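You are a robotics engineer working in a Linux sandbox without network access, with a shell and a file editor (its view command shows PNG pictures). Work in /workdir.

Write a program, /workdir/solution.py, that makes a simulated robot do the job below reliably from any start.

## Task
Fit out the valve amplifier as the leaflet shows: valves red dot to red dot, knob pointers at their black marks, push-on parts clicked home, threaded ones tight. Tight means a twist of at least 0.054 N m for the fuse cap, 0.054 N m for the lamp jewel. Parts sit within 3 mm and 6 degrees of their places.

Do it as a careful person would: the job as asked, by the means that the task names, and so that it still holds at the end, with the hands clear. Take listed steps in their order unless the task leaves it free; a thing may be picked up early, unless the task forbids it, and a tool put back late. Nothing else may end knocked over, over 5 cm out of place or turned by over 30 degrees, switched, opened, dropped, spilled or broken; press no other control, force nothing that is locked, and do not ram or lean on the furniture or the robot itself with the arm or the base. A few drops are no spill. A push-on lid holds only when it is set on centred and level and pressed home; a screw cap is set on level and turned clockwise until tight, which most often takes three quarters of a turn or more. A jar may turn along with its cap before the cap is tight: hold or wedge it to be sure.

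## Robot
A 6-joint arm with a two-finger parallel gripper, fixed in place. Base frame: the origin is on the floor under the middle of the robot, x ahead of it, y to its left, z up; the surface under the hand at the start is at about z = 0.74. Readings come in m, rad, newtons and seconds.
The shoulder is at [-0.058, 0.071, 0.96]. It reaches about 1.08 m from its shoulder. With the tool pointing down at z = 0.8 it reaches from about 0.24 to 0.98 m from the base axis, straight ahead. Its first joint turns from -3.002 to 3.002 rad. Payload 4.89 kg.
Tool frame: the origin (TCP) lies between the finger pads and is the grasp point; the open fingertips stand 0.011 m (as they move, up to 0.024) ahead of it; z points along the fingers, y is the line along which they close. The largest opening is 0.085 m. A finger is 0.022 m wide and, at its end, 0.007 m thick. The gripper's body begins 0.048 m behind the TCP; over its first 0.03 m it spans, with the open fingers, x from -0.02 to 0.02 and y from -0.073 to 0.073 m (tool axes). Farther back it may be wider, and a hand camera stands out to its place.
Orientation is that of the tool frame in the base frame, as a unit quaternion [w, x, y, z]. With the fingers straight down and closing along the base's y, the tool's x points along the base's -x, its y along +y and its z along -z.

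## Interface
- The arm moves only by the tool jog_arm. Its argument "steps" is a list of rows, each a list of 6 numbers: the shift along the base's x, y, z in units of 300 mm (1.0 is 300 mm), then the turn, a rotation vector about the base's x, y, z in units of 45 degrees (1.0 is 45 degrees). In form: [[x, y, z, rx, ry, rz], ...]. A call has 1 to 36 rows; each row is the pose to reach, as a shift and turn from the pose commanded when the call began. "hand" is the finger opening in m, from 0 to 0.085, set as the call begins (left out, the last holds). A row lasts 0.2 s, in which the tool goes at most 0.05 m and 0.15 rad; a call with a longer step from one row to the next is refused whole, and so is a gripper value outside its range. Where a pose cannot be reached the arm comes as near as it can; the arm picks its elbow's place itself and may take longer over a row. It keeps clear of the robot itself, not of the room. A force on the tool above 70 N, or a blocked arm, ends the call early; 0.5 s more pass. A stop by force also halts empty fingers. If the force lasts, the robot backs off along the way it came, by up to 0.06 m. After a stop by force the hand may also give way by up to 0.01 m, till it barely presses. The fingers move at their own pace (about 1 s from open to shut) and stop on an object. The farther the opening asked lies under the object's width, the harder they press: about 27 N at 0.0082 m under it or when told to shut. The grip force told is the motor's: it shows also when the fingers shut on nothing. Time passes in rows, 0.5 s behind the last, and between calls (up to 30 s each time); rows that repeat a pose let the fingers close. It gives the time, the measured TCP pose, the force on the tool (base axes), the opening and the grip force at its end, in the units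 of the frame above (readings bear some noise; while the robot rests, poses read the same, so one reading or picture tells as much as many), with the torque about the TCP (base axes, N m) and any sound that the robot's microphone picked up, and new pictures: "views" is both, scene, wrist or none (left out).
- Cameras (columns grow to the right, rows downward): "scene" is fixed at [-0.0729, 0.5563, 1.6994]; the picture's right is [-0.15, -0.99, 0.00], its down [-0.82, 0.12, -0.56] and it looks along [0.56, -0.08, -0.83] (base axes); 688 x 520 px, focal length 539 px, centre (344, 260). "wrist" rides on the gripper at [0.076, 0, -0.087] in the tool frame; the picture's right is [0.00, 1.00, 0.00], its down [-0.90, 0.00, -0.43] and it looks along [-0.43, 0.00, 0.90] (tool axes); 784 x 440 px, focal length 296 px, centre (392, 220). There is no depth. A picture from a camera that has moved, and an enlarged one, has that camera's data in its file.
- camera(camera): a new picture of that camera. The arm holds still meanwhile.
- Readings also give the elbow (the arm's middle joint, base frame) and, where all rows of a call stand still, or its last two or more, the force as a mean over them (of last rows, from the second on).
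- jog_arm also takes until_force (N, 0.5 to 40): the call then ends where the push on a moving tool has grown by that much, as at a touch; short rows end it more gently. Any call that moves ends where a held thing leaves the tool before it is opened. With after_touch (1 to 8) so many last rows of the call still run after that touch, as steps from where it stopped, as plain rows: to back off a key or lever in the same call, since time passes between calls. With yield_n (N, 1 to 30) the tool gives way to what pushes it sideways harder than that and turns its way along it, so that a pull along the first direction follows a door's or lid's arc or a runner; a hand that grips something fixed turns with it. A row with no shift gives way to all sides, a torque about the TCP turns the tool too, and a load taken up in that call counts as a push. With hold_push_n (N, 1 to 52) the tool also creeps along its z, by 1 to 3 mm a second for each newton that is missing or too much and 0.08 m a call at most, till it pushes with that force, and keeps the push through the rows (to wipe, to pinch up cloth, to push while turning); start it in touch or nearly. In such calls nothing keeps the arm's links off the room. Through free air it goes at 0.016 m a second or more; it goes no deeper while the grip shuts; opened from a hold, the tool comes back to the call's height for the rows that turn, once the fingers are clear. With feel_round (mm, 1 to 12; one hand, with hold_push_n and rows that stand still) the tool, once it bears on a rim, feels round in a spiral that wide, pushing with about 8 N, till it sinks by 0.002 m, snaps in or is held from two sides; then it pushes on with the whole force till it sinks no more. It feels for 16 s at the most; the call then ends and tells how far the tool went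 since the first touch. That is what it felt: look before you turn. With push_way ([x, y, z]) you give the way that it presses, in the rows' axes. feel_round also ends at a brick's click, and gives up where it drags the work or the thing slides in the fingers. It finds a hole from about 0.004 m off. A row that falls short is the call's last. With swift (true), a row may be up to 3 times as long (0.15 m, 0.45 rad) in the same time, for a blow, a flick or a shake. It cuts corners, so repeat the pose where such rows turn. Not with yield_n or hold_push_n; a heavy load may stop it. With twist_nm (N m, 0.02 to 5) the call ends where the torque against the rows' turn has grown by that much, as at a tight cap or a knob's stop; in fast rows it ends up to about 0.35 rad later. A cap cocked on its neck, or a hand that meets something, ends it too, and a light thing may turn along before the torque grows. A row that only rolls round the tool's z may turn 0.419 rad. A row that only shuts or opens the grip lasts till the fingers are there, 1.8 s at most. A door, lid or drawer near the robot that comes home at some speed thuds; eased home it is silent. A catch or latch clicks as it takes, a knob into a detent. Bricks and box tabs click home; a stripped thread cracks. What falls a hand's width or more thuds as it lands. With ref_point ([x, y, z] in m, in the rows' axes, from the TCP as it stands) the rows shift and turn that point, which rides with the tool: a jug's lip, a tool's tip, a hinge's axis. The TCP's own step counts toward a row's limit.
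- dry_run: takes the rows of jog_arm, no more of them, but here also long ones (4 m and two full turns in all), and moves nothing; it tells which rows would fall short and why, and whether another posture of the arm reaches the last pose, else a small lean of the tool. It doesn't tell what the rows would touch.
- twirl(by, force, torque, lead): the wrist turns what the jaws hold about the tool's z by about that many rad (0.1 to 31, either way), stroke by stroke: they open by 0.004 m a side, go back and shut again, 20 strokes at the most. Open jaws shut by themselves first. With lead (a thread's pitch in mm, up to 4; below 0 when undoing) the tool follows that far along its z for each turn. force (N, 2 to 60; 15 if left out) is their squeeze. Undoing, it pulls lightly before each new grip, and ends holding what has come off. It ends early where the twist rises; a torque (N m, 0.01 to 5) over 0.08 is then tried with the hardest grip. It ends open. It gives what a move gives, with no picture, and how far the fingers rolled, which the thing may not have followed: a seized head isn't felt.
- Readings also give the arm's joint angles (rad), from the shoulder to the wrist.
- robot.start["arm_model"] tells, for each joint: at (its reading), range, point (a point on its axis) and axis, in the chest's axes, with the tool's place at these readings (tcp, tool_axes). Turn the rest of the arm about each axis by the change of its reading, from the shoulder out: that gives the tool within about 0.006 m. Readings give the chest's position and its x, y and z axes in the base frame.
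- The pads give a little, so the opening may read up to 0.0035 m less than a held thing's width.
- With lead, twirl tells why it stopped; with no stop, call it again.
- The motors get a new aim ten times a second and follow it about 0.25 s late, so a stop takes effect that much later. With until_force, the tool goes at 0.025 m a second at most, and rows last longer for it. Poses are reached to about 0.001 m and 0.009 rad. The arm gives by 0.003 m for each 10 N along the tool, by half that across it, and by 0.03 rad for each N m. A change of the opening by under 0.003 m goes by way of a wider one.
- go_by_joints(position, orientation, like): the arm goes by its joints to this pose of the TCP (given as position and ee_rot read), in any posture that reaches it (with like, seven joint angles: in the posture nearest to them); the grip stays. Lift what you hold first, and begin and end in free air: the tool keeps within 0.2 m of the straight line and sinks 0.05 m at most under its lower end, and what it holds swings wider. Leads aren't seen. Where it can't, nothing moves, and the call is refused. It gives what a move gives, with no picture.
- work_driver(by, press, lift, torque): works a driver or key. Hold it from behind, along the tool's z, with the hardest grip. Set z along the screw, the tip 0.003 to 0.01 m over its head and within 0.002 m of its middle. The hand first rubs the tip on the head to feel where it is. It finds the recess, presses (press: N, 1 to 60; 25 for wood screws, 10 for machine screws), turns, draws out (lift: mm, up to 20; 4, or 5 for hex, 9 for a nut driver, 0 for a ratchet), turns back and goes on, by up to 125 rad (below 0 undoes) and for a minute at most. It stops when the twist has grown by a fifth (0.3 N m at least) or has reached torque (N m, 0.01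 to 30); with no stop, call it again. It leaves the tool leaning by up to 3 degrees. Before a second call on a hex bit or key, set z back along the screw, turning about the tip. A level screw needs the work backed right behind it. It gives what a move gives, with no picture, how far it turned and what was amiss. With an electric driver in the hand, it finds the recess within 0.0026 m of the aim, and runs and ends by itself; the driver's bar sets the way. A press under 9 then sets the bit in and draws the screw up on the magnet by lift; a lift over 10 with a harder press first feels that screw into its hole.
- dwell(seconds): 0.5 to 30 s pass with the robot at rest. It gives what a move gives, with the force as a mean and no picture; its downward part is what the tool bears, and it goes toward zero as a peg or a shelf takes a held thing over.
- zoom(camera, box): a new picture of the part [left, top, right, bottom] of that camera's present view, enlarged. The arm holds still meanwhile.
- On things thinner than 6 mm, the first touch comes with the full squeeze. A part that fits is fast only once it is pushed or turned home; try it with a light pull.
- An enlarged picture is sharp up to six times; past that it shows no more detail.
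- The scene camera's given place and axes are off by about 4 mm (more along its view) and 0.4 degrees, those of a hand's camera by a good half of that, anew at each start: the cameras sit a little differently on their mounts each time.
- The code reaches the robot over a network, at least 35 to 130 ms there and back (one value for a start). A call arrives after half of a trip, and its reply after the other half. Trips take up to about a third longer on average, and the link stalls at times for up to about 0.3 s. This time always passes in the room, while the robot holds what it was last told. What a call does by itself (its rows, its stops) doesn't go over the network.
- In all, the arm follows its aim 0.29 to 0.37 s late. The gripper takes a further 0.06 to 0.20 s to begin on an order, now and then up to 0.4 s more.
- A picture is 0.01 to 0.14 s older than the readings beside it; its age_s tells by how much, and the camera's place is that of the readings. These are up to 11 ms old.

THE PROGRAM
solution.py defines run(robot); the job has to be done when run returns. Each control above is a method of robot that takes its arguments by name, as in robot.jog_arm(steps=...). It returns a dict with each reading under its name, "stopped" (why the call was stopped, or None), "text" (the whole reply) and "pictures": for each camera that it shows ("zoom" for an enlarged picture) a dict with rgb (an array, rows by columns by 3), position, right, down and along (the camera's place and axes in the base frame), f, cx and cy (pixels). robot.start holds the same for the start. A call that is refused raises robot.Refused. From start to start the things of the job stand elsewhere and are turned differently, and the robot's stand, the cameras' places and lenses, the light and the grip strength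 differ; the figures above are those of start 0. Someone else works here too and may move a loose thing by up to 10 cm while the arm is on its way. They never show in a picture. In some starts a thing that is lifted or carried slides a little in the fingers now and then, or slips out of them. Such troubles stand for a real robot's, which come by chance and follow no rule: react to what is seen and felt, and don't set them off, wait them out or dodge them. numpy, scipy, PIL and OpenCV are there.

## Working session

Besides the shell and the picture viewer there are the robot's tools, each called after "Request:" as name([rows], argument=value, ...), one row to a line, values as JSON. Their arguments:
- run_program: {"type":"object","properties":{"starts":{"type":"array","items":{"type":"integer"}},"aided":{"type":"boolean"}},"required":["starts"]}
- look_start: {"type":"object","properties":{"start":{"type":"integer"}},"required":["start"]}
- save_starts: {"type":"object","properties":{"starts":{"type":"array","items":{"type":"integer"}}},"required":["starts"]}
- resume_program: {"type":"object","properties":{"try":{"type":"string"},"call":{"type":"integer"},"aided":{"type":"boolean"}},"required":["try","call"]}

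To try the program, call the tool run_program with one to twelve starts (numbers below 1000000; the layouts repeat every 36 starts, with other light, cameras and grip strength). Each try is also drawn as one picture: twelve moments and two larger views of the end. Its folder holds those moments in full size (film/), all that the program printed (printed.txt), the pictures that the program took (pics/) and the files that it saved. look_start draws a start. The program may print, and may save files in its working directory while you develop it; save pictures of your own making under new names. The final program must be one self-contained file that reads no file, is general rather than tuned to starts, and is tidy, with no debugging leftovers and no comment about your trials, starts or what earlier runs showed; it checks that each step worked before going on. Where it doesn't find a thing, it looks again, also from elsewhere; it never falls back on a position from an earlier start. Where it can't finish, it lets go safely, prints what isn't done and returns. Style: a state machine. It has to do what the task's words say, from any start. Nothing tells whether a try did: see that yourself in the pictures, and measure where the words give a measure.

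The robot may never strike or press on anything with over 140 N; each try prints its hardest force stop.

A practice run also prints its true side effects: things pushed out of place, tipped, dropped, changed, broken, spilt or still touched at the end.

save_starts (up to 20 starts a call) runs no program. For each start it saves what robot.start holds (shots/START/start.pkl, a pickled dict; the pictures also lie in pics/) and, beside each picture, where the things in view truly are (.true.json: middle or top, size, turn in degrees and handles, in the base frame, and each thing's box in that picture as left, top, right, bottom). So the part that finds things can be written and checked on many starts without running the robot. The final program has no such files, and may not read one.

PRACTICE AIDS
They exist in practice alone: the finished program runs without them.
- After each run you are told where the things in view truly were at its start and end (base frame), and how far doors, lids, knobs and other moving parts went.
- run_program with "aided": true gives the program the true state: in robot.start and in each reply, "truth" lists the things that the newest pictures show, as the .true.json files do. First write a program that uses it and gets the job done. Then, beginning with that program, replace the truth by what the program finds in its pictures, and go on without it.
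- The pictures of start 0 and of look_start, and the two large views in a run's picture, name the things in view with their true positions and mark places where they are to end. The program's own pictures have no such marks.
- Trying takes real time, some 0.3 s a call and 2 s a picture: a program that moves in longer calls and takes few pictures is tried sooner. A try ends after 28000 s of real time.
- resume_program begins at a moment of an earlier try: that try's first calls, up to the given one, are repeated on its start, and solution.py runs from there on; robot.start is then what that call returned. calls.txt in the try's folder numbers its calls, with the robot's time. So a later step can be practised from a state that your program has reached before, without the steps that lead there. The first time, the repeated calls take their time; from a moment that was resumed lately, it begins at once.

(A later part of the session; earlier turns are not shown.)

```bash
cd /workdir/dev; ls; wc -l src/*.py; cp solution_034_clean.py ../solution.py
```

```text
ana.py
ana2.py
base0.py
build.sh
calib0.pkl
calib0.py
circ0.py
clean.py
dry_sets.pkl
exp1.py
exp2.py
exp3.py
expA.py
expB.py
expC.py
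expD.py
expE.py
expF.py
expG.py
expH.py
expH0.py
expI.py
expJ.py
fake.py
hand0.py
known.py
layout.py
lib.py
load.py
log.txt
look_test.py
mont.py
old_solution_014.py
overview.py
plan_test.py
plot.py
rec.py
rect0.py
solution_027.py
solution_030_clean.py
solution_034_clean.py
src
src_034
src_ctx3
src_ctx4
src_ctx5
src_ctx6
sub.py
t_157.py
t_236.py
t_cap.py
t_cap2.py
t_col.py
t_dry.py
t_dry2.py
t_dry3.py
t_dry4.py
t_dry5.py
t_dry6.py
t_dry7.py
t_easel.py
t_fall.py
t_fall2.py
t_fall3.py
t_fall4.py
t_fall5.py
t_find.py
t_find2.py
t_find3.py
t_held.py
t_hover.py
t_lab.py
t_ly.py
t_ly2.py
t_mean.py
t_meas.py
t_over.py
t_prof.py
t_sheet.py
t_sheet2.py
t_stage.py
t_surv.py
t_sys.py
t_wb.py
table0.py
table1.py
table2.py
tables.pkl
   74 src/00_head.py
  150 src/10_geometry.py
  143 src/20_world.py
  280 src/30_plan.py
  116 src/40_arm.py
  197 src/50_view.py
  278 src/55_find.py
  153 src/60_measure.py
  192 src/70_eyes.py
  325 src/80_job.py
 1908 total
```

```bash
cd /workdir/dev; cat src/0*.py src/1*.py src/2*.py
```

```text
"""Fits out the valve amplifier in the order of its leaflet.

The hand camera finds the table and the chassis and is calibrated on the chassis' six red dots.  Each part is then
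measured from close by, gripped in a way that suits both where it stands and where it goes, checked in the hand,
felt into its place, and checked again.  Lengths are in metres and angles in radians, in the robot's base frame.
"""
from copy import copy
from dataclasses import dataclass, field, replace
from functools import partial
from operator import itemgetter

import cv2
import numpy as np
from scipy import ndimage
from scipy.optimize import least_squares
from scipy.spatial.transform import Rotation

MM = 0.001
UP = np.array([0.0, 0.0, 1.0])
TABLE_Z = 0.740
DECK_Z = TABLE_Z + 57.3 * MM
HOLDER_Z = TABLE_Z + 26 * MM
TABLE_COLOUR = np.array([71, 40.5, 35.7])


@dataclass(frozen=True)
class Kind:
    """The shape of one sort of part.  Heights count from the part's foot."""
    name: str
    radius: float
    height: float
    width: float  # between the pads when gripped
    grip: tuple  # lowest and highest point of the wall that the pads hold
    balance: float  # height at which the pads hold it when it lies
    rim: float  # height of the foot over the deck where it first meets its socket
    seat: float  # height of the foot over the deck when it is home
    push: float  # force that seats it
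    keyed: bool = False
    threaded: bool = False


def kind_in_mm(name, radius, height, width, grip, balance, rim, seat, push, **flags):
    return Kind(name, radius * MM, height * MM, width * MM, (grip[0] * MM, grip[1] * MM), balance * MM, rim * MM,
                seat * MM, push, **flags)


SMALL = kind_in_mm("small valve", 10.5, 52, 21, (25, 42), 25, 23.6, 2.7, 14, keyed=True)
SHIELD = kind_in_mm("valve shield", 14.5, 58, 29, (28, 56), 30, 54, 4.7, 10)
OUTPUT = kind_in_mm("output valve", 16, 84, 28.4, (44, 70), 53, 14.7, 1.7, 12, keyed=True)
RECTIFIER = kind_in_mm("rectifier valve", 16, 102, 31, (58, 86), 53, 14.7, 1.7, 12, keyed=True)
FUSE = kind_in_mm("glass fuse", 3, 32, 6.3, (24, 32), 18, 21.5, 0.7, 4)
CAP = kind_in_mm("fuse cap", 9, 22, 17.5, (7, 22), 15, 32.7, 17.7, 4, threaded=True)
JEWEL = kind_in_mm("lamp jewel", 10, 17, 19.9, (3, 11), 7, 14, 8, 4, threaded=True)
KNOB = kind_in_mm("pointer knob", 17.5, 15, 12.2, (5, 15), 9, 13.5, 3.7, 8, keyed=True)
VALVES = SMALL, OUTPUT, RECTIFIER
KNOB_LENGTH = 30 * MM
HULLS = {JEWEL: np.array([(10, 0), (10, 11), (0, 17)]) * MM,  # radii and heights, where a cylinder will not do
         KNOB: np.array([(11, 0), (11, 3), (6, 15)]) * MM}

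# The chassis in its own frame: x along the row of valves, y toward the transformers.
CHASSIS_HALF = np.array([200, 95]) * MM
DOTS = np.array([[x, -30] for x in (-160, -105, -50, 20, 85, 150)]) * MM
VALVE_ROW, CONTROL_ROW = -7.2, -67.1
STEPS = [(kind, np.array([x, y]) * MM) for kind, y, xs in (
    (SMALL, VALVE_ROW, (-160, -105, -50)), (SHIELD, VALVE_ROW, (-160, -105, -50)), (OUTPUT, VALVE_ROW, (20, 85)),
    (RECTIFIER, VALVE_ROW, (150,)), (FUSE, CONTROL_ROW, (75,)), (CAP, CONTROL_ROW, (75,)),
    (JEWEL, CONTROL_ROW, (150,)), (KNOB, CONTROL_ROW, (-132, -77, -22))) for x in xs]
POSTS = np.array(  # x, y, radius, height of what stands on the bare deck
    [(x, VALVE_ROW, 12.4, 23.6) for x in (-160, -105, -50)] + [(x, VALVE_ROW, 16, 14.7) for x in (20, 85, 150)]
    + [(x, CONTROL_ROW, 3, 13) for x in (-132, -77, -22)]
    + [(75, CONTROL_ROW, 9, 14), (75, CONTROL_ROW, 5.5, 21.5), (150, CONTROL_ROW, 10, 4.5),
       (150, CONTROL_ROW, 7, 14)]) * MM
TRANSFORMERS = np.array(  # x, y, half sizes, height
    [(-115, 66, 25, 27, 73), (25, 66, 40, 27, 73), (141, 66, 49, 27, 73)]) * MM


# ---------------------------------------------------------------------------------------------------------------------
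# Geometry.  A hand pose is [x, y, z, yaw, tilt]: the fingers lean by tilt toward the heading yaw and close across it.

CAMERA_PLACE = np.array([0.076, 0, -0.087])
CAMERA_AXES = np.array([[0, 1, 0], [-0.903, 0, -0.430], [-0.430, 0, 0.903]]).T  # right, down, along


def wrap(angle):
    return (angle + np.pi) % (2 * np.pi) - np.pi


def unit(v):
    return v / np.linalg.norm(v, axis=-1, keepdims=True)


def heading(yaw):
    return np.stack([np.cos(yaw), np.sin(yaw), np.zeros_like(yaw)], -1)


def bearing(v):
    return np.arctan2(v[..., 1], v[..., 0])


def spin(yaw):
    """Rotation about the vertical."""
    return np.array([[np.cos(yaw), -np.sin(yaw), 0], [np.sin(yaw), np.cos(yaw), 0], [0, 0, 1]])


def tool_axes(poses):
    """Rotation matrices of hand poses."""
    ahead, tilt = heading(poses[..., 3]), poses[..., 4:5]
    z = np.sin(tilt) * ahead - np.cos(tilt) * UP
    y = np.cross(UP, ahead)
    return np.stack([np.cross(y, z), y, z], -1)


def raised(poses, height):
    return poses + np.array([0, 0, height, 0, 0])


def shifted(pose, shift):
    return pose + np.r_[shift, 0, 0]


def turned(pose, centre, angles):
    """The pose turned by each angle about the vertical through centre."""
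    return np.array([np.r_[centre + spin(a) @ (pose[:3] - centre), pose[3] + a, pose[4]] for a in angles])


def between(a, b, step, turn):
    """Evenly spaced poses from a (left out) to b."""
    n = max(1.0, np.linalg.norm(b[:3] - a[:3]) / step, np.linalg.norm(b[3:] - a[3:]) / turn)
    return np.linspace(a, b, int(np.ceil(n - 1e-6)) + 1)[1:]


@dataclass
class Frame:
    """A level frame."""
    origin: np.ndarray
    yaw: float

    def world(self, xy, z):
        xy = np.asarray(xy, float)
        flat = self.origin[:2] + xy @ spin(self.yaw)[:2, :2].T
        return np.concatenate([flat, np.broadcast_to(z, xy.shape[:-1])[..., None]], -1)

    def local(self, points):
        return (points[..., :2] - self.origin[:2]) @ spin(self.yaw)[:2, :2]


def level_grid(frame, half, step, z):
    """Points on a level rectangle, rows along the frame's y and columns along its x."""
    x, y = (np.arange(-round(h / step), round(h / step) + 1) * step for h in np.broadcast_to(half, 2))
    return frame.world(np.stack(np.meshgrid(x, y), -1), z)


def fingertip(opening):
    """How far the fingertips stand ahead of the TCP."""
    link = 57.15 * MM
    return 24 * MM - link * (1 - np.sqrt(1 - (opening / 2 / link - 0.09) ** 2))


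def hand_spheres(opening):
    """Spheres (x, y, z, radius in the tool frame) that cover the gripper and its camera."""
    h, t = opening / 2 / MM, fingertip(opening) / MM
    knuckle, crank = np.array([h + 25, t - 45.5]), np.array([58, -63 - h / 2])
    side = [(x, h + y, t, 0) for x in (-11, -5.5, 0, 5.5, 11) for y in (0, 7.5)]
    side += [(x, h + 3.75, t - z, 3.9) for x in (-7.3, 0, 7.3) for z in (4, 12, 22, 33)]
    side += [(x, h + 10, t - z, 4.2) for x in (-3.5, 3.5) for z in (11, 20, 29, 38)]
    side += [(x, h + 15, t - 43, 7) for x in (-7, 7)]
    side += [(x, *(knuckle + k * (crank - knuckle)), 7.5) for x in (-7, 7) for k in (0, 0.25, 0.5, 0.75, 1)]
    side += [(x, h + 7, t - 45, 6.5) for x in (-13, 13)]
    side += [(0, 42, -84, 20), (0, 22, -80, 24), (-41, 12, -96, 15), (-41, 12, -110, 15)]
    middle = [(0, 0, -70, 22), (80, 0, -99.5, 23), (55, 0, -112, 16)] + [(0, 0, z, 41) for z in range(-125, -250, -30)]
    return np.array(side + [(x, -y, z, r) for x, y, z, r in side] + middle) * MM


class Kinematics:
    """Closed-form model of the arm in its elbow-up posture."""
    UPPER, FORE, SIDE, WRIST, HAND = 0.425, 0.392, 0.134, 0.1, 0.242
    REACH, ROLL = 0.813, 2.89
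    MAST = np.array([-0.13, -0.17])  # from the shoulder to the upright of the robot's own stand

    def __init__(self, start):
        self.shoulder = np.array(start["chest position"]) + start["arm_model"]["point"][0]
        self.barred = []  # places of the wrist that the robot has refused

    def wrist(self, poses):
        return poses[..., :3] - self.HAND * tool_axes(poses)[..., 2]

    def solve(self, poses, leeway=0):
        """Whether the poses are in reach, the wrist's roll there, and spheres that cover wrist and forearm.

        With a leeway of 1 the limits are those for passing through, which are a little wider than those for working.
        """
        axes, centre = tool_axes(poses), self.wrist(poses)
        x, z = axes[..., 0], axes[..., 2]
        radius, hand_radius = (np.linalg.norm((p - self.shoulder)[:, :2], axis=1) for p in (centre, poses[:, :3]))
        turn = bearing(centre - self.shoulder) - np.arcsin(np.minimum(1, self.SIDE / radius))
        ahead = heading(turn)
        left = np.cross(UP, ahead)
        back = unit(np.cross(left, z))
        roll = np.arctan2(np.sum(np.cross(back, x) * z, 1), np.sum(back * x, 1))
        knee = centre + self.WRIST * back
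        end = knee - self.SIDE * left
        along, height = np.sum((end - self.shoulder) * ahead, 1), end[:, 2] - self.shoulder[2]
        span = np.hypot(along, height)
        bend = np.clip((self.UPPER ** 2 + span ** 2 - self.FORE ** 2) / (2 * self.UPPER * span), -1, 1)
        rise = np.arctan2(height, along) + np.arccos(bend)
        lean = self.UPPER * np.cos(rise)
        elbow = self.shoulder + lean[:, None] * ahead + self.UPPER * np.sin(rise)[:, None] * UP
        off_mast = [np.linalg.norm((p - self.shoulder)[:, :2] - self.MAST, axis=1) - 0.17 for p in (centre, end)]
        off_mast += [0.3 * (turn + 1.85), lean + 0.085 - 0.15 * np.maximum(turn - 1.25, 0)]  # forearm and elbow
        off_barred = [np.linalg.norm(centre - place, axis=1) - 0.025 for place in self.barred]
        off_body = np.min([span - 0.18, radius - 0.3, hand_radius - 0.25, *off_mast, *off_barred], 0)
        ok = ((span < self.REACH + 3 * MM * leeway) & (off_body > 5 * MM * (1 - leeway))
              & (abs(roll) < self.ROLL + 0.06 * leeway))
        points = [centre - 0.05 * back, centre, knee + 0.05 * back, knee - 0.07 * left, end, end - 0.05 * left]
        points += [end + k * (elbow - end) for k in (0.2, 0.4, 0.6)]
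        return ok, roll, np.stack(points, 1)

    def unwound(self, poses):
        """The same poses with their yaw on the side of the wrist's stop where the arm really is."""
        poses = np.array(poses, float, ndmin=2)
        _, roll, _ = self.solve(poses)
        guess = bearing(poses[:, :3] - self.shoulder) - roll
        poses[:, 3] = guess + wrap(poses[:, 3] - guess)
        return poses


# ---------------------------------------------------------------------------------------------------------------------
# What stands in the room, and how near the arm comes to it.

@dataclass(eq=False)
class Part:
    kind: Kind
    foot: np.ndarray
    axis: np.ndarray = field(default_factory=UP.copy)  # from the foot to the top
    yaw: float = 0.0  # of an upright keyed part; equals the chassis' yaw when it is fitted
    fitted: bool = False

    @property
    def tip(self):
        """The angle by which the part is tipped over."""
        return np.arctan2(np.hypot(*self.axis[:2]), self.axis[2])

    @property
    def upright(self):
        return self.tip < 0.15

    @property
    def middle(self):
        return self.foot + self.axis * self.kind.height / 2

    def on_table(self):
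        """The same part, moved straight down until it touches the table."""
        kind = self.kind
        hull = HULLS.get(kind, [(kind.radius, 0), (kind.radius, kind.height)])
        level = TABLE_Z + np.dot(hull, (np.sin(self.tip), -np.cos(self.tip))).max()
        return replace(self, foot=np.r_[self.foot[:2], level])

    def spheres(self):
        """Spheres (x, y, z, radius) that fill the part."""
        ends = min(self.kind.radius, self.kind.height / 2)
        heights = np.linspace(ends, self.kind.height - ends, 4)
        return np.c_[self.foot + heights[:, None] * self.axis, np.full(4, self.kind.radius)]


def corner_gap(a, b):
    """Signed distance to a shape, from the signed distances to two of its bounds at right angles."""
    return np.hypot(np.maximum(a, 0), np.maximum(b, 0)) + np.minimum(np.maximum(a, b), 0)


def box_gap(frame, half, top, points):
    x, y = (abs(frame.local(points)) - half).T
    return corner_gap(corner_gap(x, y), points[:, 2] - top)


def rod_gap(foot, axis, radius, length, points):
    offset = points - foot
    along = offset @ axis
    side = np.sqrt(np.maximum(np.einsum("ij,ij->i", offset, offset) - along ** 2, 0))
    return corner_gap(side - radius, np.maximum(-along, along - length))


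class World:
    """The table's frame has x pointing away from the robot.  Walls are assumed along its three far edges."""
    HOLDER_HALF = np.array([95, 28]) * MM
    EASEL_HALF, EASEL_HEIGHT, EASEL_SLOPE = np.array([0.097, 0.21]), 0.265, np.radians(63)

    def __init__(self, kinematics):
        self.kinematics = kinematics
        self.table = self.table_half = self.chassis = self.easel = None
        self.holders, self.parts = [], []

    def move_chassis(self, chassis):
        """Gives the chassis a new place.  What is fitted goes with it."""
        for part in self.parts:
            if part.fitted:
                part.foot, part.yaw = chassis.world(self.chassis.local(part.foot), part.foot[2]), chassis.yaw
        self.chassis = chassis

    def under(self, part):
        """The fitted parts that this one goes over."""
        return [other for other in self.parts
                if other.fitted and np.linalg.norm((other.foot - part.foot)[:2]) < 10 * MM]

    def easel_gap(self, points):
        ahead = self.easel.local(points)[:, 0] + self.EASEL_HALF[0]
        slope = (points[:, 2] - TABLE_Z) * np.cos(self.EASEL_SLOPE) - ahead * np.sin(self.EASEL_SLOPE)
        return np.maximum(slope, box_gap(self.easel, self.EASEL_HALF, TABLE_Z + self.EASEL_HEIGHT, points)) - 8 * MM

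    def solids(self, skip):
        """Each thing on the table, grown by the doubt about its place: (middle, extent, top, distance function)."""
        def box(frame, half, top):
            return frame.origin, np.hypot(*half), top, partial(box_gap, frame, half, top)

        def rod(foot, axis, radius, length):
            return (foot + axis * length / 2, radius + length / 2 * np.hypot(*axis[:2]),
                    foot[2] + max(0, length * axis[2]) + radius, partial(rod_gap, foot, axis, radius, length))

        if self.easel:
            yield self.easel.origin, 0.25, TABLE_Z + self.EASEL_HEIGHT, self.easel_gap
        if self.chassis:
            yield box(self.chassis, CHASSIS_HALF + 1 * MM, DECK_Z)
            for x, y, half_x, half_y, height in TRANSFORMERS:
                yield box(Frame(self.chassis.world((x, y), 0), self.chassis.yaw), (half_x, half_y), DECK_Z + height)
            for x, y, radius, height in POSTS:
                yield rod(self.chassis.world((x, y), DECK_Z), UP, radius, height)
        for holder in self.holders:
            yield box(holder, self.HOLDER_HALF + 2 * MM, HOLDER_Z)
        for part in self.parts:
            if part not in skip:
                doubt = 0 if part.fitted else 2 * MM
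                yield rod(part.foot, part.axis, part.kind.radius + doubt, part.kind.height + doubt)

    def gap(self, points, radii, skip=(), far=30 * MM):
        """Distance from spheres to the nearest thing on the table or wall, up to far."""
        gap = np.full(len(points), far)
        if self.table:
            u, v = self.table.local(points).T
            gap = np.minimum(gap, np.minimum(self.table_half[0] - u, self.table_half[1] - abs(v)) - radii)
        x, y, z = points.T.copy()
        bottom, span = z - radii - far, radii + far
        for middle, extent, top, distance in self.solids(skip):
            near = np.flatnonzero((abs(x - middle[0]) < span + extent) & (bottom < top))
            near = near[abs(y[near] - middle[1]) < span[near] + extent]
            if len(near):
                gap[near] = np.minimum(gap[near], distance(points[near]) - radii[near])
        return gap

    def clearance(self, poses, opening, skip=(), load=None, leeway=0):
        """Least distance of arm, hand and load (spheres in the tool frame) at each pose; -1 when out of reach."""
        ok, _, arm = self.kinematics.solve(poses, leeway)
        spheres = hand_spheres(opening) if load is None else np.vstack([hand_spheres(opening), load])
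        hand = poses[ok, None, :3] + spheres[:, :3] @ tool_axes(poses[ok]).transpose(0, 2, 1)
        points = np.concatenate([hand, arm[ok]], 1).reshape(-1, 3)
        radii = np.r_[spheres[:, 3], np.full(arm.shape[1], 0.05)]
        every = np.tile(radii, ok.sum())
        over_table = points[:, 2] - every - TABLE_Z
        gap = np.minimum(self.gap(points, every, skip), np.where(over_table > 0.7 * MM, over_table, -0.1))
        result = np.full(len(poses), -1.0)
        result[ok] = gap.reshape(-1, len(radii)).min(1)
        return result

    def path_clearance(self, waypoints, opening, skip=(), load=None):
        poses = np.vstack([waypoints[0]] + [between(a, b, 12 * MM, 0.1) for a, b in zip(waypoints, waypoints[1:])])
        ok, roll, _ = self.kinematics.solve(poses, 1)
        if not ok[1:].all() or abs(np.diff(roll)).max() > 1:
            return -1.0
        return self.clearance(poses[1:], opening, skip, load, 1).min()
```

```bash
cd /workdir/dev; cat src/3*.py src/4*.py
```

```text
# ---------------------------------------------------------------------------------------------------------------------
# Planning: grips, viewpoints and routes.

PAD_HALF, PAD_LOWEST = 11 * MM, TABLE_Z + 1 * MM
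ROOMS = np.array([(10, 0.7), (5, 0.7), (4, -1.5)]) * MM  # how much wider than a part the fingers open; least clearance
STROKE_SLACK = 6 * MM  # how much wider they open between the strokes that turn a thread
PITCH = 1 * MM
TILTS = np.radians([0, 8, -8, 16, -16, 24, -24, 32, -32, 40, -40, 48, -48])
YAWS = np.radians(np.arange(0, 360, 10))


@dataclass
class Grip:
    """A hand pose relative to an upright part: the TCP lies reach ahead of the part's axis and height over its foot."""
    yaw: float
    tilt: float
    reach: float
    height: float
    width: float
    offset: float = 0.0  # of the gripped middle, toward a knob's pointer
    cost: float = 0.0

    def pose(self, part):
        yaw = part.yaw + self.yaw
        tcp = part.foot + self.reach * heading(yaw) + self.offset * heading(part.yaw + np.pi / 2) + self.height * UP
        return np.r_[tcp, yaw, self.tilt]


@dataclass
class Transfer:
    """One move of a part: the hand's poses where it grips and where it lets go, and the part as it is left."""
    pick: np.ndarray
    place: np.ndarray
    width: float
    result: Part
    cost: float = 0.0

    def ending_at(self, spot, angle):
        """The same transfer, leaving the part turned by angle with its middle over this spot of the table."""
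        part = self.result
        shift = np.r_[(spot - part.middle)[:2], (part.on_table().foot - part.foot)[2]]
        foot = part.middle + spin(angle) @ (part.foot - part.middle) + shift
        return replace(self, place=shifted(turned(self.place, part.middle, [angle])[0], shift),
                       result=Part(part.kind, foot, spin(angle) @ part.axis, part.yaw + angle))


def pad_offset(tilt, width, level=0.0):
    """How far the TCP is ahead of the pads' middle at this level over their lowest corner, and how far over that."""
    lean, tip = abs(tilt), fingertip(width)
    far = 2 * PAD_HALF / np.cos(lean) - level * np.tan(lean)
    corner = (min(far, level / max(np.tan(lean), 1e-6)) - level * np.tan(lean)) / 2
    return (np.copysign(1, tilt) * (PAD_HALF * np.cos(lean) - tip * np.sin(lean) - corner),
            PAD_HALF * np.sin(lean) + tip * np.cos(lean) - level)


def make_grip(kind, yaw, tilt, width=None, offset=0.0, cost=0.0):
    """The grip whose lowest pad corner is at the lower end of the wall, with the part's axis well inside the pads."""
    width, level = width or kind.width, min(0.6 * (kind.grip[1] - kind.grip[0]), 12 * MM)
    reach, over = pad_offset(tilt, width, level)
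    return Grip(yaw, tilt, reach, kind.grip[0] + level + over, width, offset, cost + 3 * abs(tilt))


def grips_for(kind):
    if kind is not KNOB:
        return [make_grip(kind, yaw, tilt) for tilt in TILTS for yaw in YAWS]
    across = [make_grip(kind, yaw, tilt) for tilt in TILTS for yaw in (0.5 * np.pi, 1.5 * np.pi)]
    return across + [make_grip(kind, yaw, tilt, KNOB_LENGTH, 2.4 * MM, 3) for tilt in TILTS for yaw in (0, np.pi)]


def upright_transfers(part):
    """Ways to hold an upright part, each leaving it as it stands."""
    return [Transfer(grip.pose(part), grip.pose(part), grip.width, part, grip.cost) for grip in grips_for(part.kind)]


def lying_transfers(part, stand_up):
    """Ways to hold a part that is tipped over, near its balance so that it does not swing; the six best first.

    To stand it up, the hand leans toward the part's top and turns by up to 100 degrees.  A part that is then nearly
    upright drops onto its foot; one that stood on its head needs a second turn.
    """
    kind, yaw, transfers = part.kind, bearing(part.axis), []
    width = KNOB_LENGTH if kind is KNOB else kind.width
    angle = min(part.tip, np.radians(100)) * stand_up
    turn = Rotation.from_rotvec(angle * heading(yaw - np.pi / 2))
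    released = Part(kind, part.foot, turn.apply(part.axis), yaw).on_table()
    result = replace(released, axis=UP).on_table() if released.tip < np.pi / 4 else released
    for skew in np.radians([0, 10, -10, 17, -17] if stand_up else [0, 18, -18, 35, -35]):
        tilt = angle / 2 + skew
        for along in (0, 0.2, 0.45):
            held = part.foot + (kind.balance + along * (kind.grip[1] - kind.balance)) * part.axis
            reach, over = pad_offset(tilt, width, min(held[2] - PAD_LOWEST, 13 * MM, 0.35 * kind.height))
            pick = held - reach * heading(yaw) + over * UP
            place = released.foot + turn.apply(pick - part.foot)
            place[2] = max(place[2], PAD_LOWEST + pad_offset(tilt - angle, width)[1])
            for side, facing in ((-1, yaw), (1, yaw + np.pi)):
                transfers.append(Transfer(np.r_[pick, facing, side * tilt], np.r_[place, facing, side * (tilt - angle)],
                                          width, result, 3 * abs(skew) + 2 * along))
    return transfers


def rise_for(part):
    """How far the hand must rise before it may move sideways, with this part or after leaving it."""
    kind = part.kind
    if not part.upright:
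        return 50 * MM
    return max(kind.height - kind.grip[0], kind.rim - kind.seat if part.fitted else HOLDER_Z - part.foot[2]) + 25 * MM


class Planner:
    def __init__(self, world):
        self.world, self.kinematics = world, world.kinematics
        self.slack, self.margin = ROOMS[0]

    def column_costs(self, poses, widths, rise, skip):
        """Cost of going straight down to each pose from rise above it, with the fingers shut or a little open."""
        poses, widths, clearance = np.array(poses), np.broadcast_to(widths, len(poses)), np.ones(len(poses))
        for width in set(widths):
            for height, slack in [(0, 0), (rise, self.slack)] + [(h, self.slack) for h in np.arange(0, rise, 0.017)]:
                ok = (clearance > self.margin) & (widths == width)
                clearance[ok] = np.minimum(
                    clearance[ok], self.world.clearance(raised(poses[ok], height), width + slack, skip))
        return np.where(clearance > self.margin, 4 * MM / (np.maximum(clearance - self.margin, 0) + 1.7 * MM), np.inf)

    def pick_costs(self, part, transfers, skip):
        costs = self.column_costs([t.pick for t in transfers], [t.width for t in transfers], rise_for(part), skip)
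        return costs + [transfer.cost for transfer in transfers]

    def next_transfer(self, part, fitted):
        """The transfer that fits a part, else one that brings it nearer to that; None if there is no room for any."""
        def can_be_fitted(moved):
            return self.direct(moved, fitted, (part,))

        def can_be_stood_up(moved):
            return self.pick_costs(moved, lying_transfers(moved, True)[:6], (part,)).min() < 3

        for self.slack, self.margin in ROOMS:
            if part.upright:
                transfer = can_be_fitted(part) or self.staging(part, upright_transfers(part), can_be_fitted)
            else:
                transfer = (self.staging(part, lying_transfers(part, True))
                            or self.staging(part, lying_transfers(part, False), can_be_stood_up))
            if transfer:
                return transfer
        return None

    def direct(self, part, fitted, skip):
        """The best transfer of an upright part straight to its seat, or None."""
        here, there = upright_transfers(part), upright_transfers(fitted)
        pick, skip = self.pick_costs(part, here, skip), (*skip, *self.world.under(fitted))
        place = self.pick_costs(fitted, there, skip)
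        if part.kind.threaded:
            place += 6 / (0.2 + self.turning_room(there, skip))
        if part.kind.keyed:
            first = second = np.argmin(pick + place)
        else:
            by_tilt = pick.reshape(len(TILTS), -1), place.reshape(len(TILTS), -1)
            row = np.argmin(by_tilt[0].min(1) + by_tilt[1].min(1))
            first, second = (row * len(YAWS) + np.argmin(costs[row]) for costs in by_tilt)
        if not np.isfinite(pick[first] + place[second]):
            return None
        return replace(there[second], pick=here[first].pick)

    def turning_room(self, transfers, skip):
        """For each tilt and yaw, the angle (up to a quarter turn each way) through which the hand can turn there."""
        poses = np.array([transfer.place for transfer in transfers])
        free = self.world.clearance(poses, transfers[0].width + STROKE_SLACK, skip).reshape(len(TILTS), -1) > 1.5 * MM
        steps = sum(np.cumprod([np.roll(free, sign * k, 1) for k in range(10)], 0).sum(0) for sign in (-1, 1))
        return np.maximum(steps - 2, 0).ravel() * YAWS[1]

    def turning_window(self, pose, centre, opening, skip):
        """How far the hand can turn about the vertical through centre: (clockwise, counterclockwise)."""
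        limits = []
        for sign in (-1, 1):
            clear = self.world.clearance(turned(pose, centre, sign * 0.03 * np.arange(1, 80)), opening, skip) > 1.5 * MM
            limits.append(0.03 * np.sum(np.cumprod(clear)))
        return limits

    def free_spots(self, part):
        """Roomy places on the table within easy reach, the best first."""
        world = self.world
        spots = level_grid(world.table, world.table_half - 0.08, 0.02, TABLE_Z).reshape(-1, 3)
        room = world.gap(spots + 5 * MM * UP, np.zeros(len(spots)), (part,), far=0.09)
        ahead = bearing(spots - self.kinematics.shoulder)
        ease = np.mean([self.kinematics.solve(np.c_[spots + 0.05 * UP, ahead + turn, np.full(len(spots), tilt)])[0]
                        for turn in (0, np.pi / 2) for tilt in (-0.7, -0.35, 0.35, 0.7)], 0)
        score = room + 0.15 * ease - 0.02 * np.linalg.norm(spots - part.middle, axis=1)
        order, chosen = np.argsort(-score), []
        for spot in spots[order[room[order] > part.kind.radius + 15 * MM]]:
            if len(chosen) < 6 and all(np.linalg.norm(spot - other) > 0.07 for other in chosen):
                chosen.append(spot)
        return chosen

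    def staging(self, part, transfers, useful=lambda moved: True):
        """The best of these transfers, made to end at a free spot where the part is left in a useful way; or None."""
        costs = self.pick_costs(part, transfers, (part,))
        for index in np.argsort(costs)[:min(4, np.isfinite(costs).sum())]:
            transfer = self.set_aside(part, transfers[index], useful)
            if transfer:
                return transfer
        return None

    def set_aside(self, part, transfer, useful=lambda moved: True):
        for spot in self.free_spots(part):
            options = [transfer.ending_at(spot, angle) for angle in YAWS[::2]]
            poses = np.array([option.place for option in options])
            costs = self.column_costs(poses, transfer.width, rise_for(options[0].result), (part,))
            costs += 0.2 * abs(self.kinematics.solve(poses)[1])
            for index in np.argsort(costs)[:np.isfinite(costs).sum()]:
                moved = options[index].result
                spheres = moved.spheres()
                if self.world.gap(spheres[:, :3], spheres[:, 3], (part,)).min() > 10 * MM and useful(moved):
                    return options[index]
        return None

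    def roomy_place(self):
        """A point high over the table where the arm is far from all its limits."""
        shoulder = self.kinematics.shoulder
        return shoulder + 0.58 * heading(bearing(self.world.table.origin - shoulder)) + 0.2 * UP

    def route(self, start, goal, opening, skip=(), load=None):
        """Waypoints from start to goal that keep clear of everything, as low and short as may be; else None."""
        start, goal = self.kinematics.unwound([start, goal])
        ends = self.world.clearance(np.array([start, goal]), opening, skip, load, leeway=1)
        wanted = min(20 * MM, 0.8 * ends[ends > -1].min(initial=1))
        best, best_clearance = None, min(0, wanted) - 1 * MM
        for waypoints in self.routes(start, goal):
            clearance = self.world.path_clearance([start, *waypoints, goal], opening, skip, load)
            if clearance >= wanted:
                return [*waypoints, goal]
            if clearance > best_clearance:
                best, best_clearance = [*waypoints, goal], clearance
        return best

    def routes(self, start, goal):
        """Lists of waypoints to try: straight, over the top, by way of a roomy hub, and lastly by scattered poses."""
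        def at(pose, z, xy=None):
            return np.r_[pose[:2] if xy is None else xy, z, pose[3:]]

        yield []
        heights = max(start[2], goal[2]) + np.array([0, 0.03, 0.06, 0.1, 0.15, 0.22])
        for z in heights:
            yield [at(start, z), at(goal, z)]
        shoulder, middle = self.kinematics.shoulder, (start + goal) / 2
        hubs = [shoulder + radius * heading(bearing(point - shoulder)) for radius in (0.55, 0.42, 0.7)
                for point in (middle[:3], goal[:3], start[:3], self.world.table.origin)]
        for z in np.r_[heights[1:5], 1.1, 1.2]:
            for hub in hubs:
                for turn in ([middle], [start, goal]):
                    for rise in (1, 0.4, 0):
                        yield [at(start, start[2] + rise * max(0, z - start[2])),
                               *(at(pose, z, hub[:2]) for pose in turn),
                               at(goal, goal[2] + rise * max(0, z - goal[2]))]
        scatter = np.random.default_rng(0)
        for _ in range(400):
            hub = at(middle * (1, 1, 1, 1, 0), scatter.uniform(1, 1.2), hubs[scatter.integers(len(hubs))][:2])
            out, back = (end + (hub - end) * scatter.uniform(0, 1, 5) * scatter.uniform() for end in (start, goal))
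            yield [out, hub, back]

    def viewpoint(self, target, distance, direction, yaw, opening, yaw_weight):
        """A clear pose whose camera sees target from about this distance and direction, with about this yaw."""
        home = unit((self.kinematics.shoulder - target) * [1, 1, 0])
        ways = unit(np.vstack([way + np.outer([0, 0.2, -0.2, 0.45, -0.45, 0.8], home) for way in (direction, UP)]))
        grid = np.meshgrid(YAWS, np.radians([-36, -24, -12, 0, 12, 24, 36]), [1, 1.25, 1.6, 2.1], range(len(ways)))
        yaws, tilts, scales, way = (values.ravel() for values in grid)
        poses = np.c_[target + ways[way] * (distance * scales)[:, None], yaws, tilts]
        axes = tool_axes(poses)
        poses[:, :3] -= axes @ CAMERA_PLACE
        ray = np.einsum("nij,ni->nj", axes @ CAMERA_AXES, -ways[way])
        across, down = np.arctan2(ray[:, 0], ray[:, 2]), np.arctan2(ray[:, 1], ray[:, 2])
        cost = (abs(down + 0.27) + 0.5 * abs(across) + 0.5 * abs(tilts) + 1.2 * (scales - 1)
                + 3.8 * np.linalg.norm(ways[way] - direction, axis=1) + yaw_weight * abs(wrap(yaws - yaw))
                + np.maximum(abs(self.kinematics.solve(poses)[1]) - 2.6, 0))
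        order = [i for i in np.argsort(cost) if abs(across[i]) < 0.6 and -0.5 < down[i] < -0.02]
        for batch in np.array_split(order, len(order) // 60 + 1):
            clear = self.world.clearance(poses[batch], opening) > 18 * MM
            if clear.any():
                return poses[batch][np.argmax(clear)]
        return None


# ---------------------------------------------------------------------------------------------------------------------
# Moving the arm.

class Trouble(Exception):
    """A step did not go as planned."""


class Arm:
    """Rows count from the pose last commanded, so that pose is tracked here as the aim."""

    def __init__(self, robot, kinematics):
        self.robot, self.kinematics, self.sounds = robot, kinematics, ""
        self.read(robot.start)
        self.opening = self.width
        self.aim, self.aim_axes = self.pose, self.axes

    def read(self, reply):
        w, x, y, z = reply["ee_rot"]
        self.position, self.axes = np.array(reply["position"]), Rotation.from_quat([x, y, z, w]).as_matrix()
        yaw = bearing(self.axes[:, 1]) - np.pi / 2
        tilt = np.arctan2(self.axes[:, 2] @ heading(yaw), -self.axes[2, 2])
        self.pose = self.kinematics.unwound(np.r_[self.position, yaw, tilt])[0]
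        self.force = np.array(reply.get("mean force") or reply["force"])
        self.torque, self.width = np.array(reply["ft_torque"]), reply["grip_width"]
        self.joints = np.array(reply["joint angles"])
        self.stopped, self.text = reply.get("stopped"), reply["text"]
        self.sounds += "".join(line for line in self.text.splitlines() if line.startswith("heard"))

    def jog(self, poses, hold=0, hand=None, **options):
        """One call through these poses, standing still for hold more rows.  Tells whether it ran to its end."""
        poses = np.vstack([poses, np.repeat([poses[-1]], hold, 0)])
        turns = Rotation.from_matrix(tool_axes(poses) @ self.aim_axes.T).as_rotvec()
        rows = np.c_[(poses[:, :3] - self.aim[:3]) / 0.3, turns / (np.pi / 4)]
        squaring_up = np.linspace(0, rows[0], int(np.linalg.norm(turns[0]) / 0.149) + 2)[1:-1]
        rows = np.vstack([squaring_up, rows]).round(6)
        if hand is not None:
            self.opening = options["hand"] = float(np.clip(hand, 0, 0.085))
        self.read(self.robot.jog_arm(steps=rows.tolist(), views="none", **options))
        if "meet the robot's body" in self.text:
            self.kinematics.barred.append(self.kinematics.wrist(self.pose))
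        if "on the row's line" in self.text:
            path = np.linspace(self.aim, poses[-1], 200)
            self.aim = path[np.argmin(np.linalg.norm(path[:, :3] - self.position, axis=1))]
            self.aim_axes = tool_axes(self.aim)
            return False
        self.aim, self.aim_axes = poses[-1], tool_axes(poses[-1])
        if self.stopped or np.linalg.norm(self.position - self.aim[:3]) > 6 * MM:
            self.aim, self.aim_axes = self.pose, self.axes
            return False
        return True

    def near_aim(self, pose):
        """The same pose, with its yaw counted on from the aim's."""
        return np.r_[pose[:3], self.aim[3] + wrap(pose[3] - self.aim[3]), pose[4]]

    def line(self, goal, step=0.02, turn=0.1, **options):
        """A short straight move."""
        goal = self.near_aim(goal)
        step = max(step, np.linalg.norm(goal[:3] - self.aim[:3]) / 30)
        return self.jog(between(self.aim, goal, step, turn), **options)

    def follow(self, waypoints, hand=None):
        """A move through free air that pauses at each corner."""
        self.aim = self.kinematics.unwound(self.aim)[0]
        rows, last = [], self.aim
        for waypoint in waypoints:
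            if np.linalg.norm(waypoint - last) > 1e-4 or not rows:
                rows += [*between(last, waypoint, 0.04, 0.13), waypoint]
            last = waypoint
        while rows:
            count = sum(np.cumprod([np.linalg.norm(row[3:] - self.aim[3:]) < 2.7 for row in rows[:32]]))
            if not self.jog(np.array(rows[:count]), hand=hand):
                return False
            rows, hand = rows[count:], None
        return True

    def take_usual_posture(self, place):
        """Tells whether the arm has the posture that Kinematics describes, or could be given it by going to place.

        Where the joints have no direct way there, they go by a place further round, on the side where they are.
        """
        shoulder = self.kinematics.shoulder

        def usual(point):
            turn = bearing(point - shoulder) - 0.27
            return np.array([turn, 0.1, 0, 1.2, 1.3, np.pi / 2, turn])

        def go(point):
            try:
                self.read(self.robot.go_by_joints(position=point.tolist(), orientation=[0, 0, 1, 0],
                                                  like=usual(point).tolist()))
            except self.robot.Refused:
                return False
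            self.aim, self.aim_axes = self.pose, self.axes
            return True

        if abs(self.joints - usual(self.position))[:6].max() < 1.5:
            return True
        for _ in range(3):
            if go(place):
                return True
            for detour in np.linspace(bearing(place - shoulder), self.joints[0] + 0.27, 7)[1:]:
                if go(shoulder + 0.48 * heading(detour) + 0.32 * UP):
                    break
        return False

    def set_hand(self, opening):
        return self.jog(self.aim[None], hand=opening)

    def feel_round(self, push):
        """Feels in a small spiral for the way down and pushes on.  Tells whether the held part is then in a hole."""
        self.jog(self.aim[None], hold=2, hold_push_n=push, feel_round=3, push_way=[0, 0, -1])
        self.aim, self.aim_axes = self.pose, self.axes
        return "held from two sides" in self.text
```

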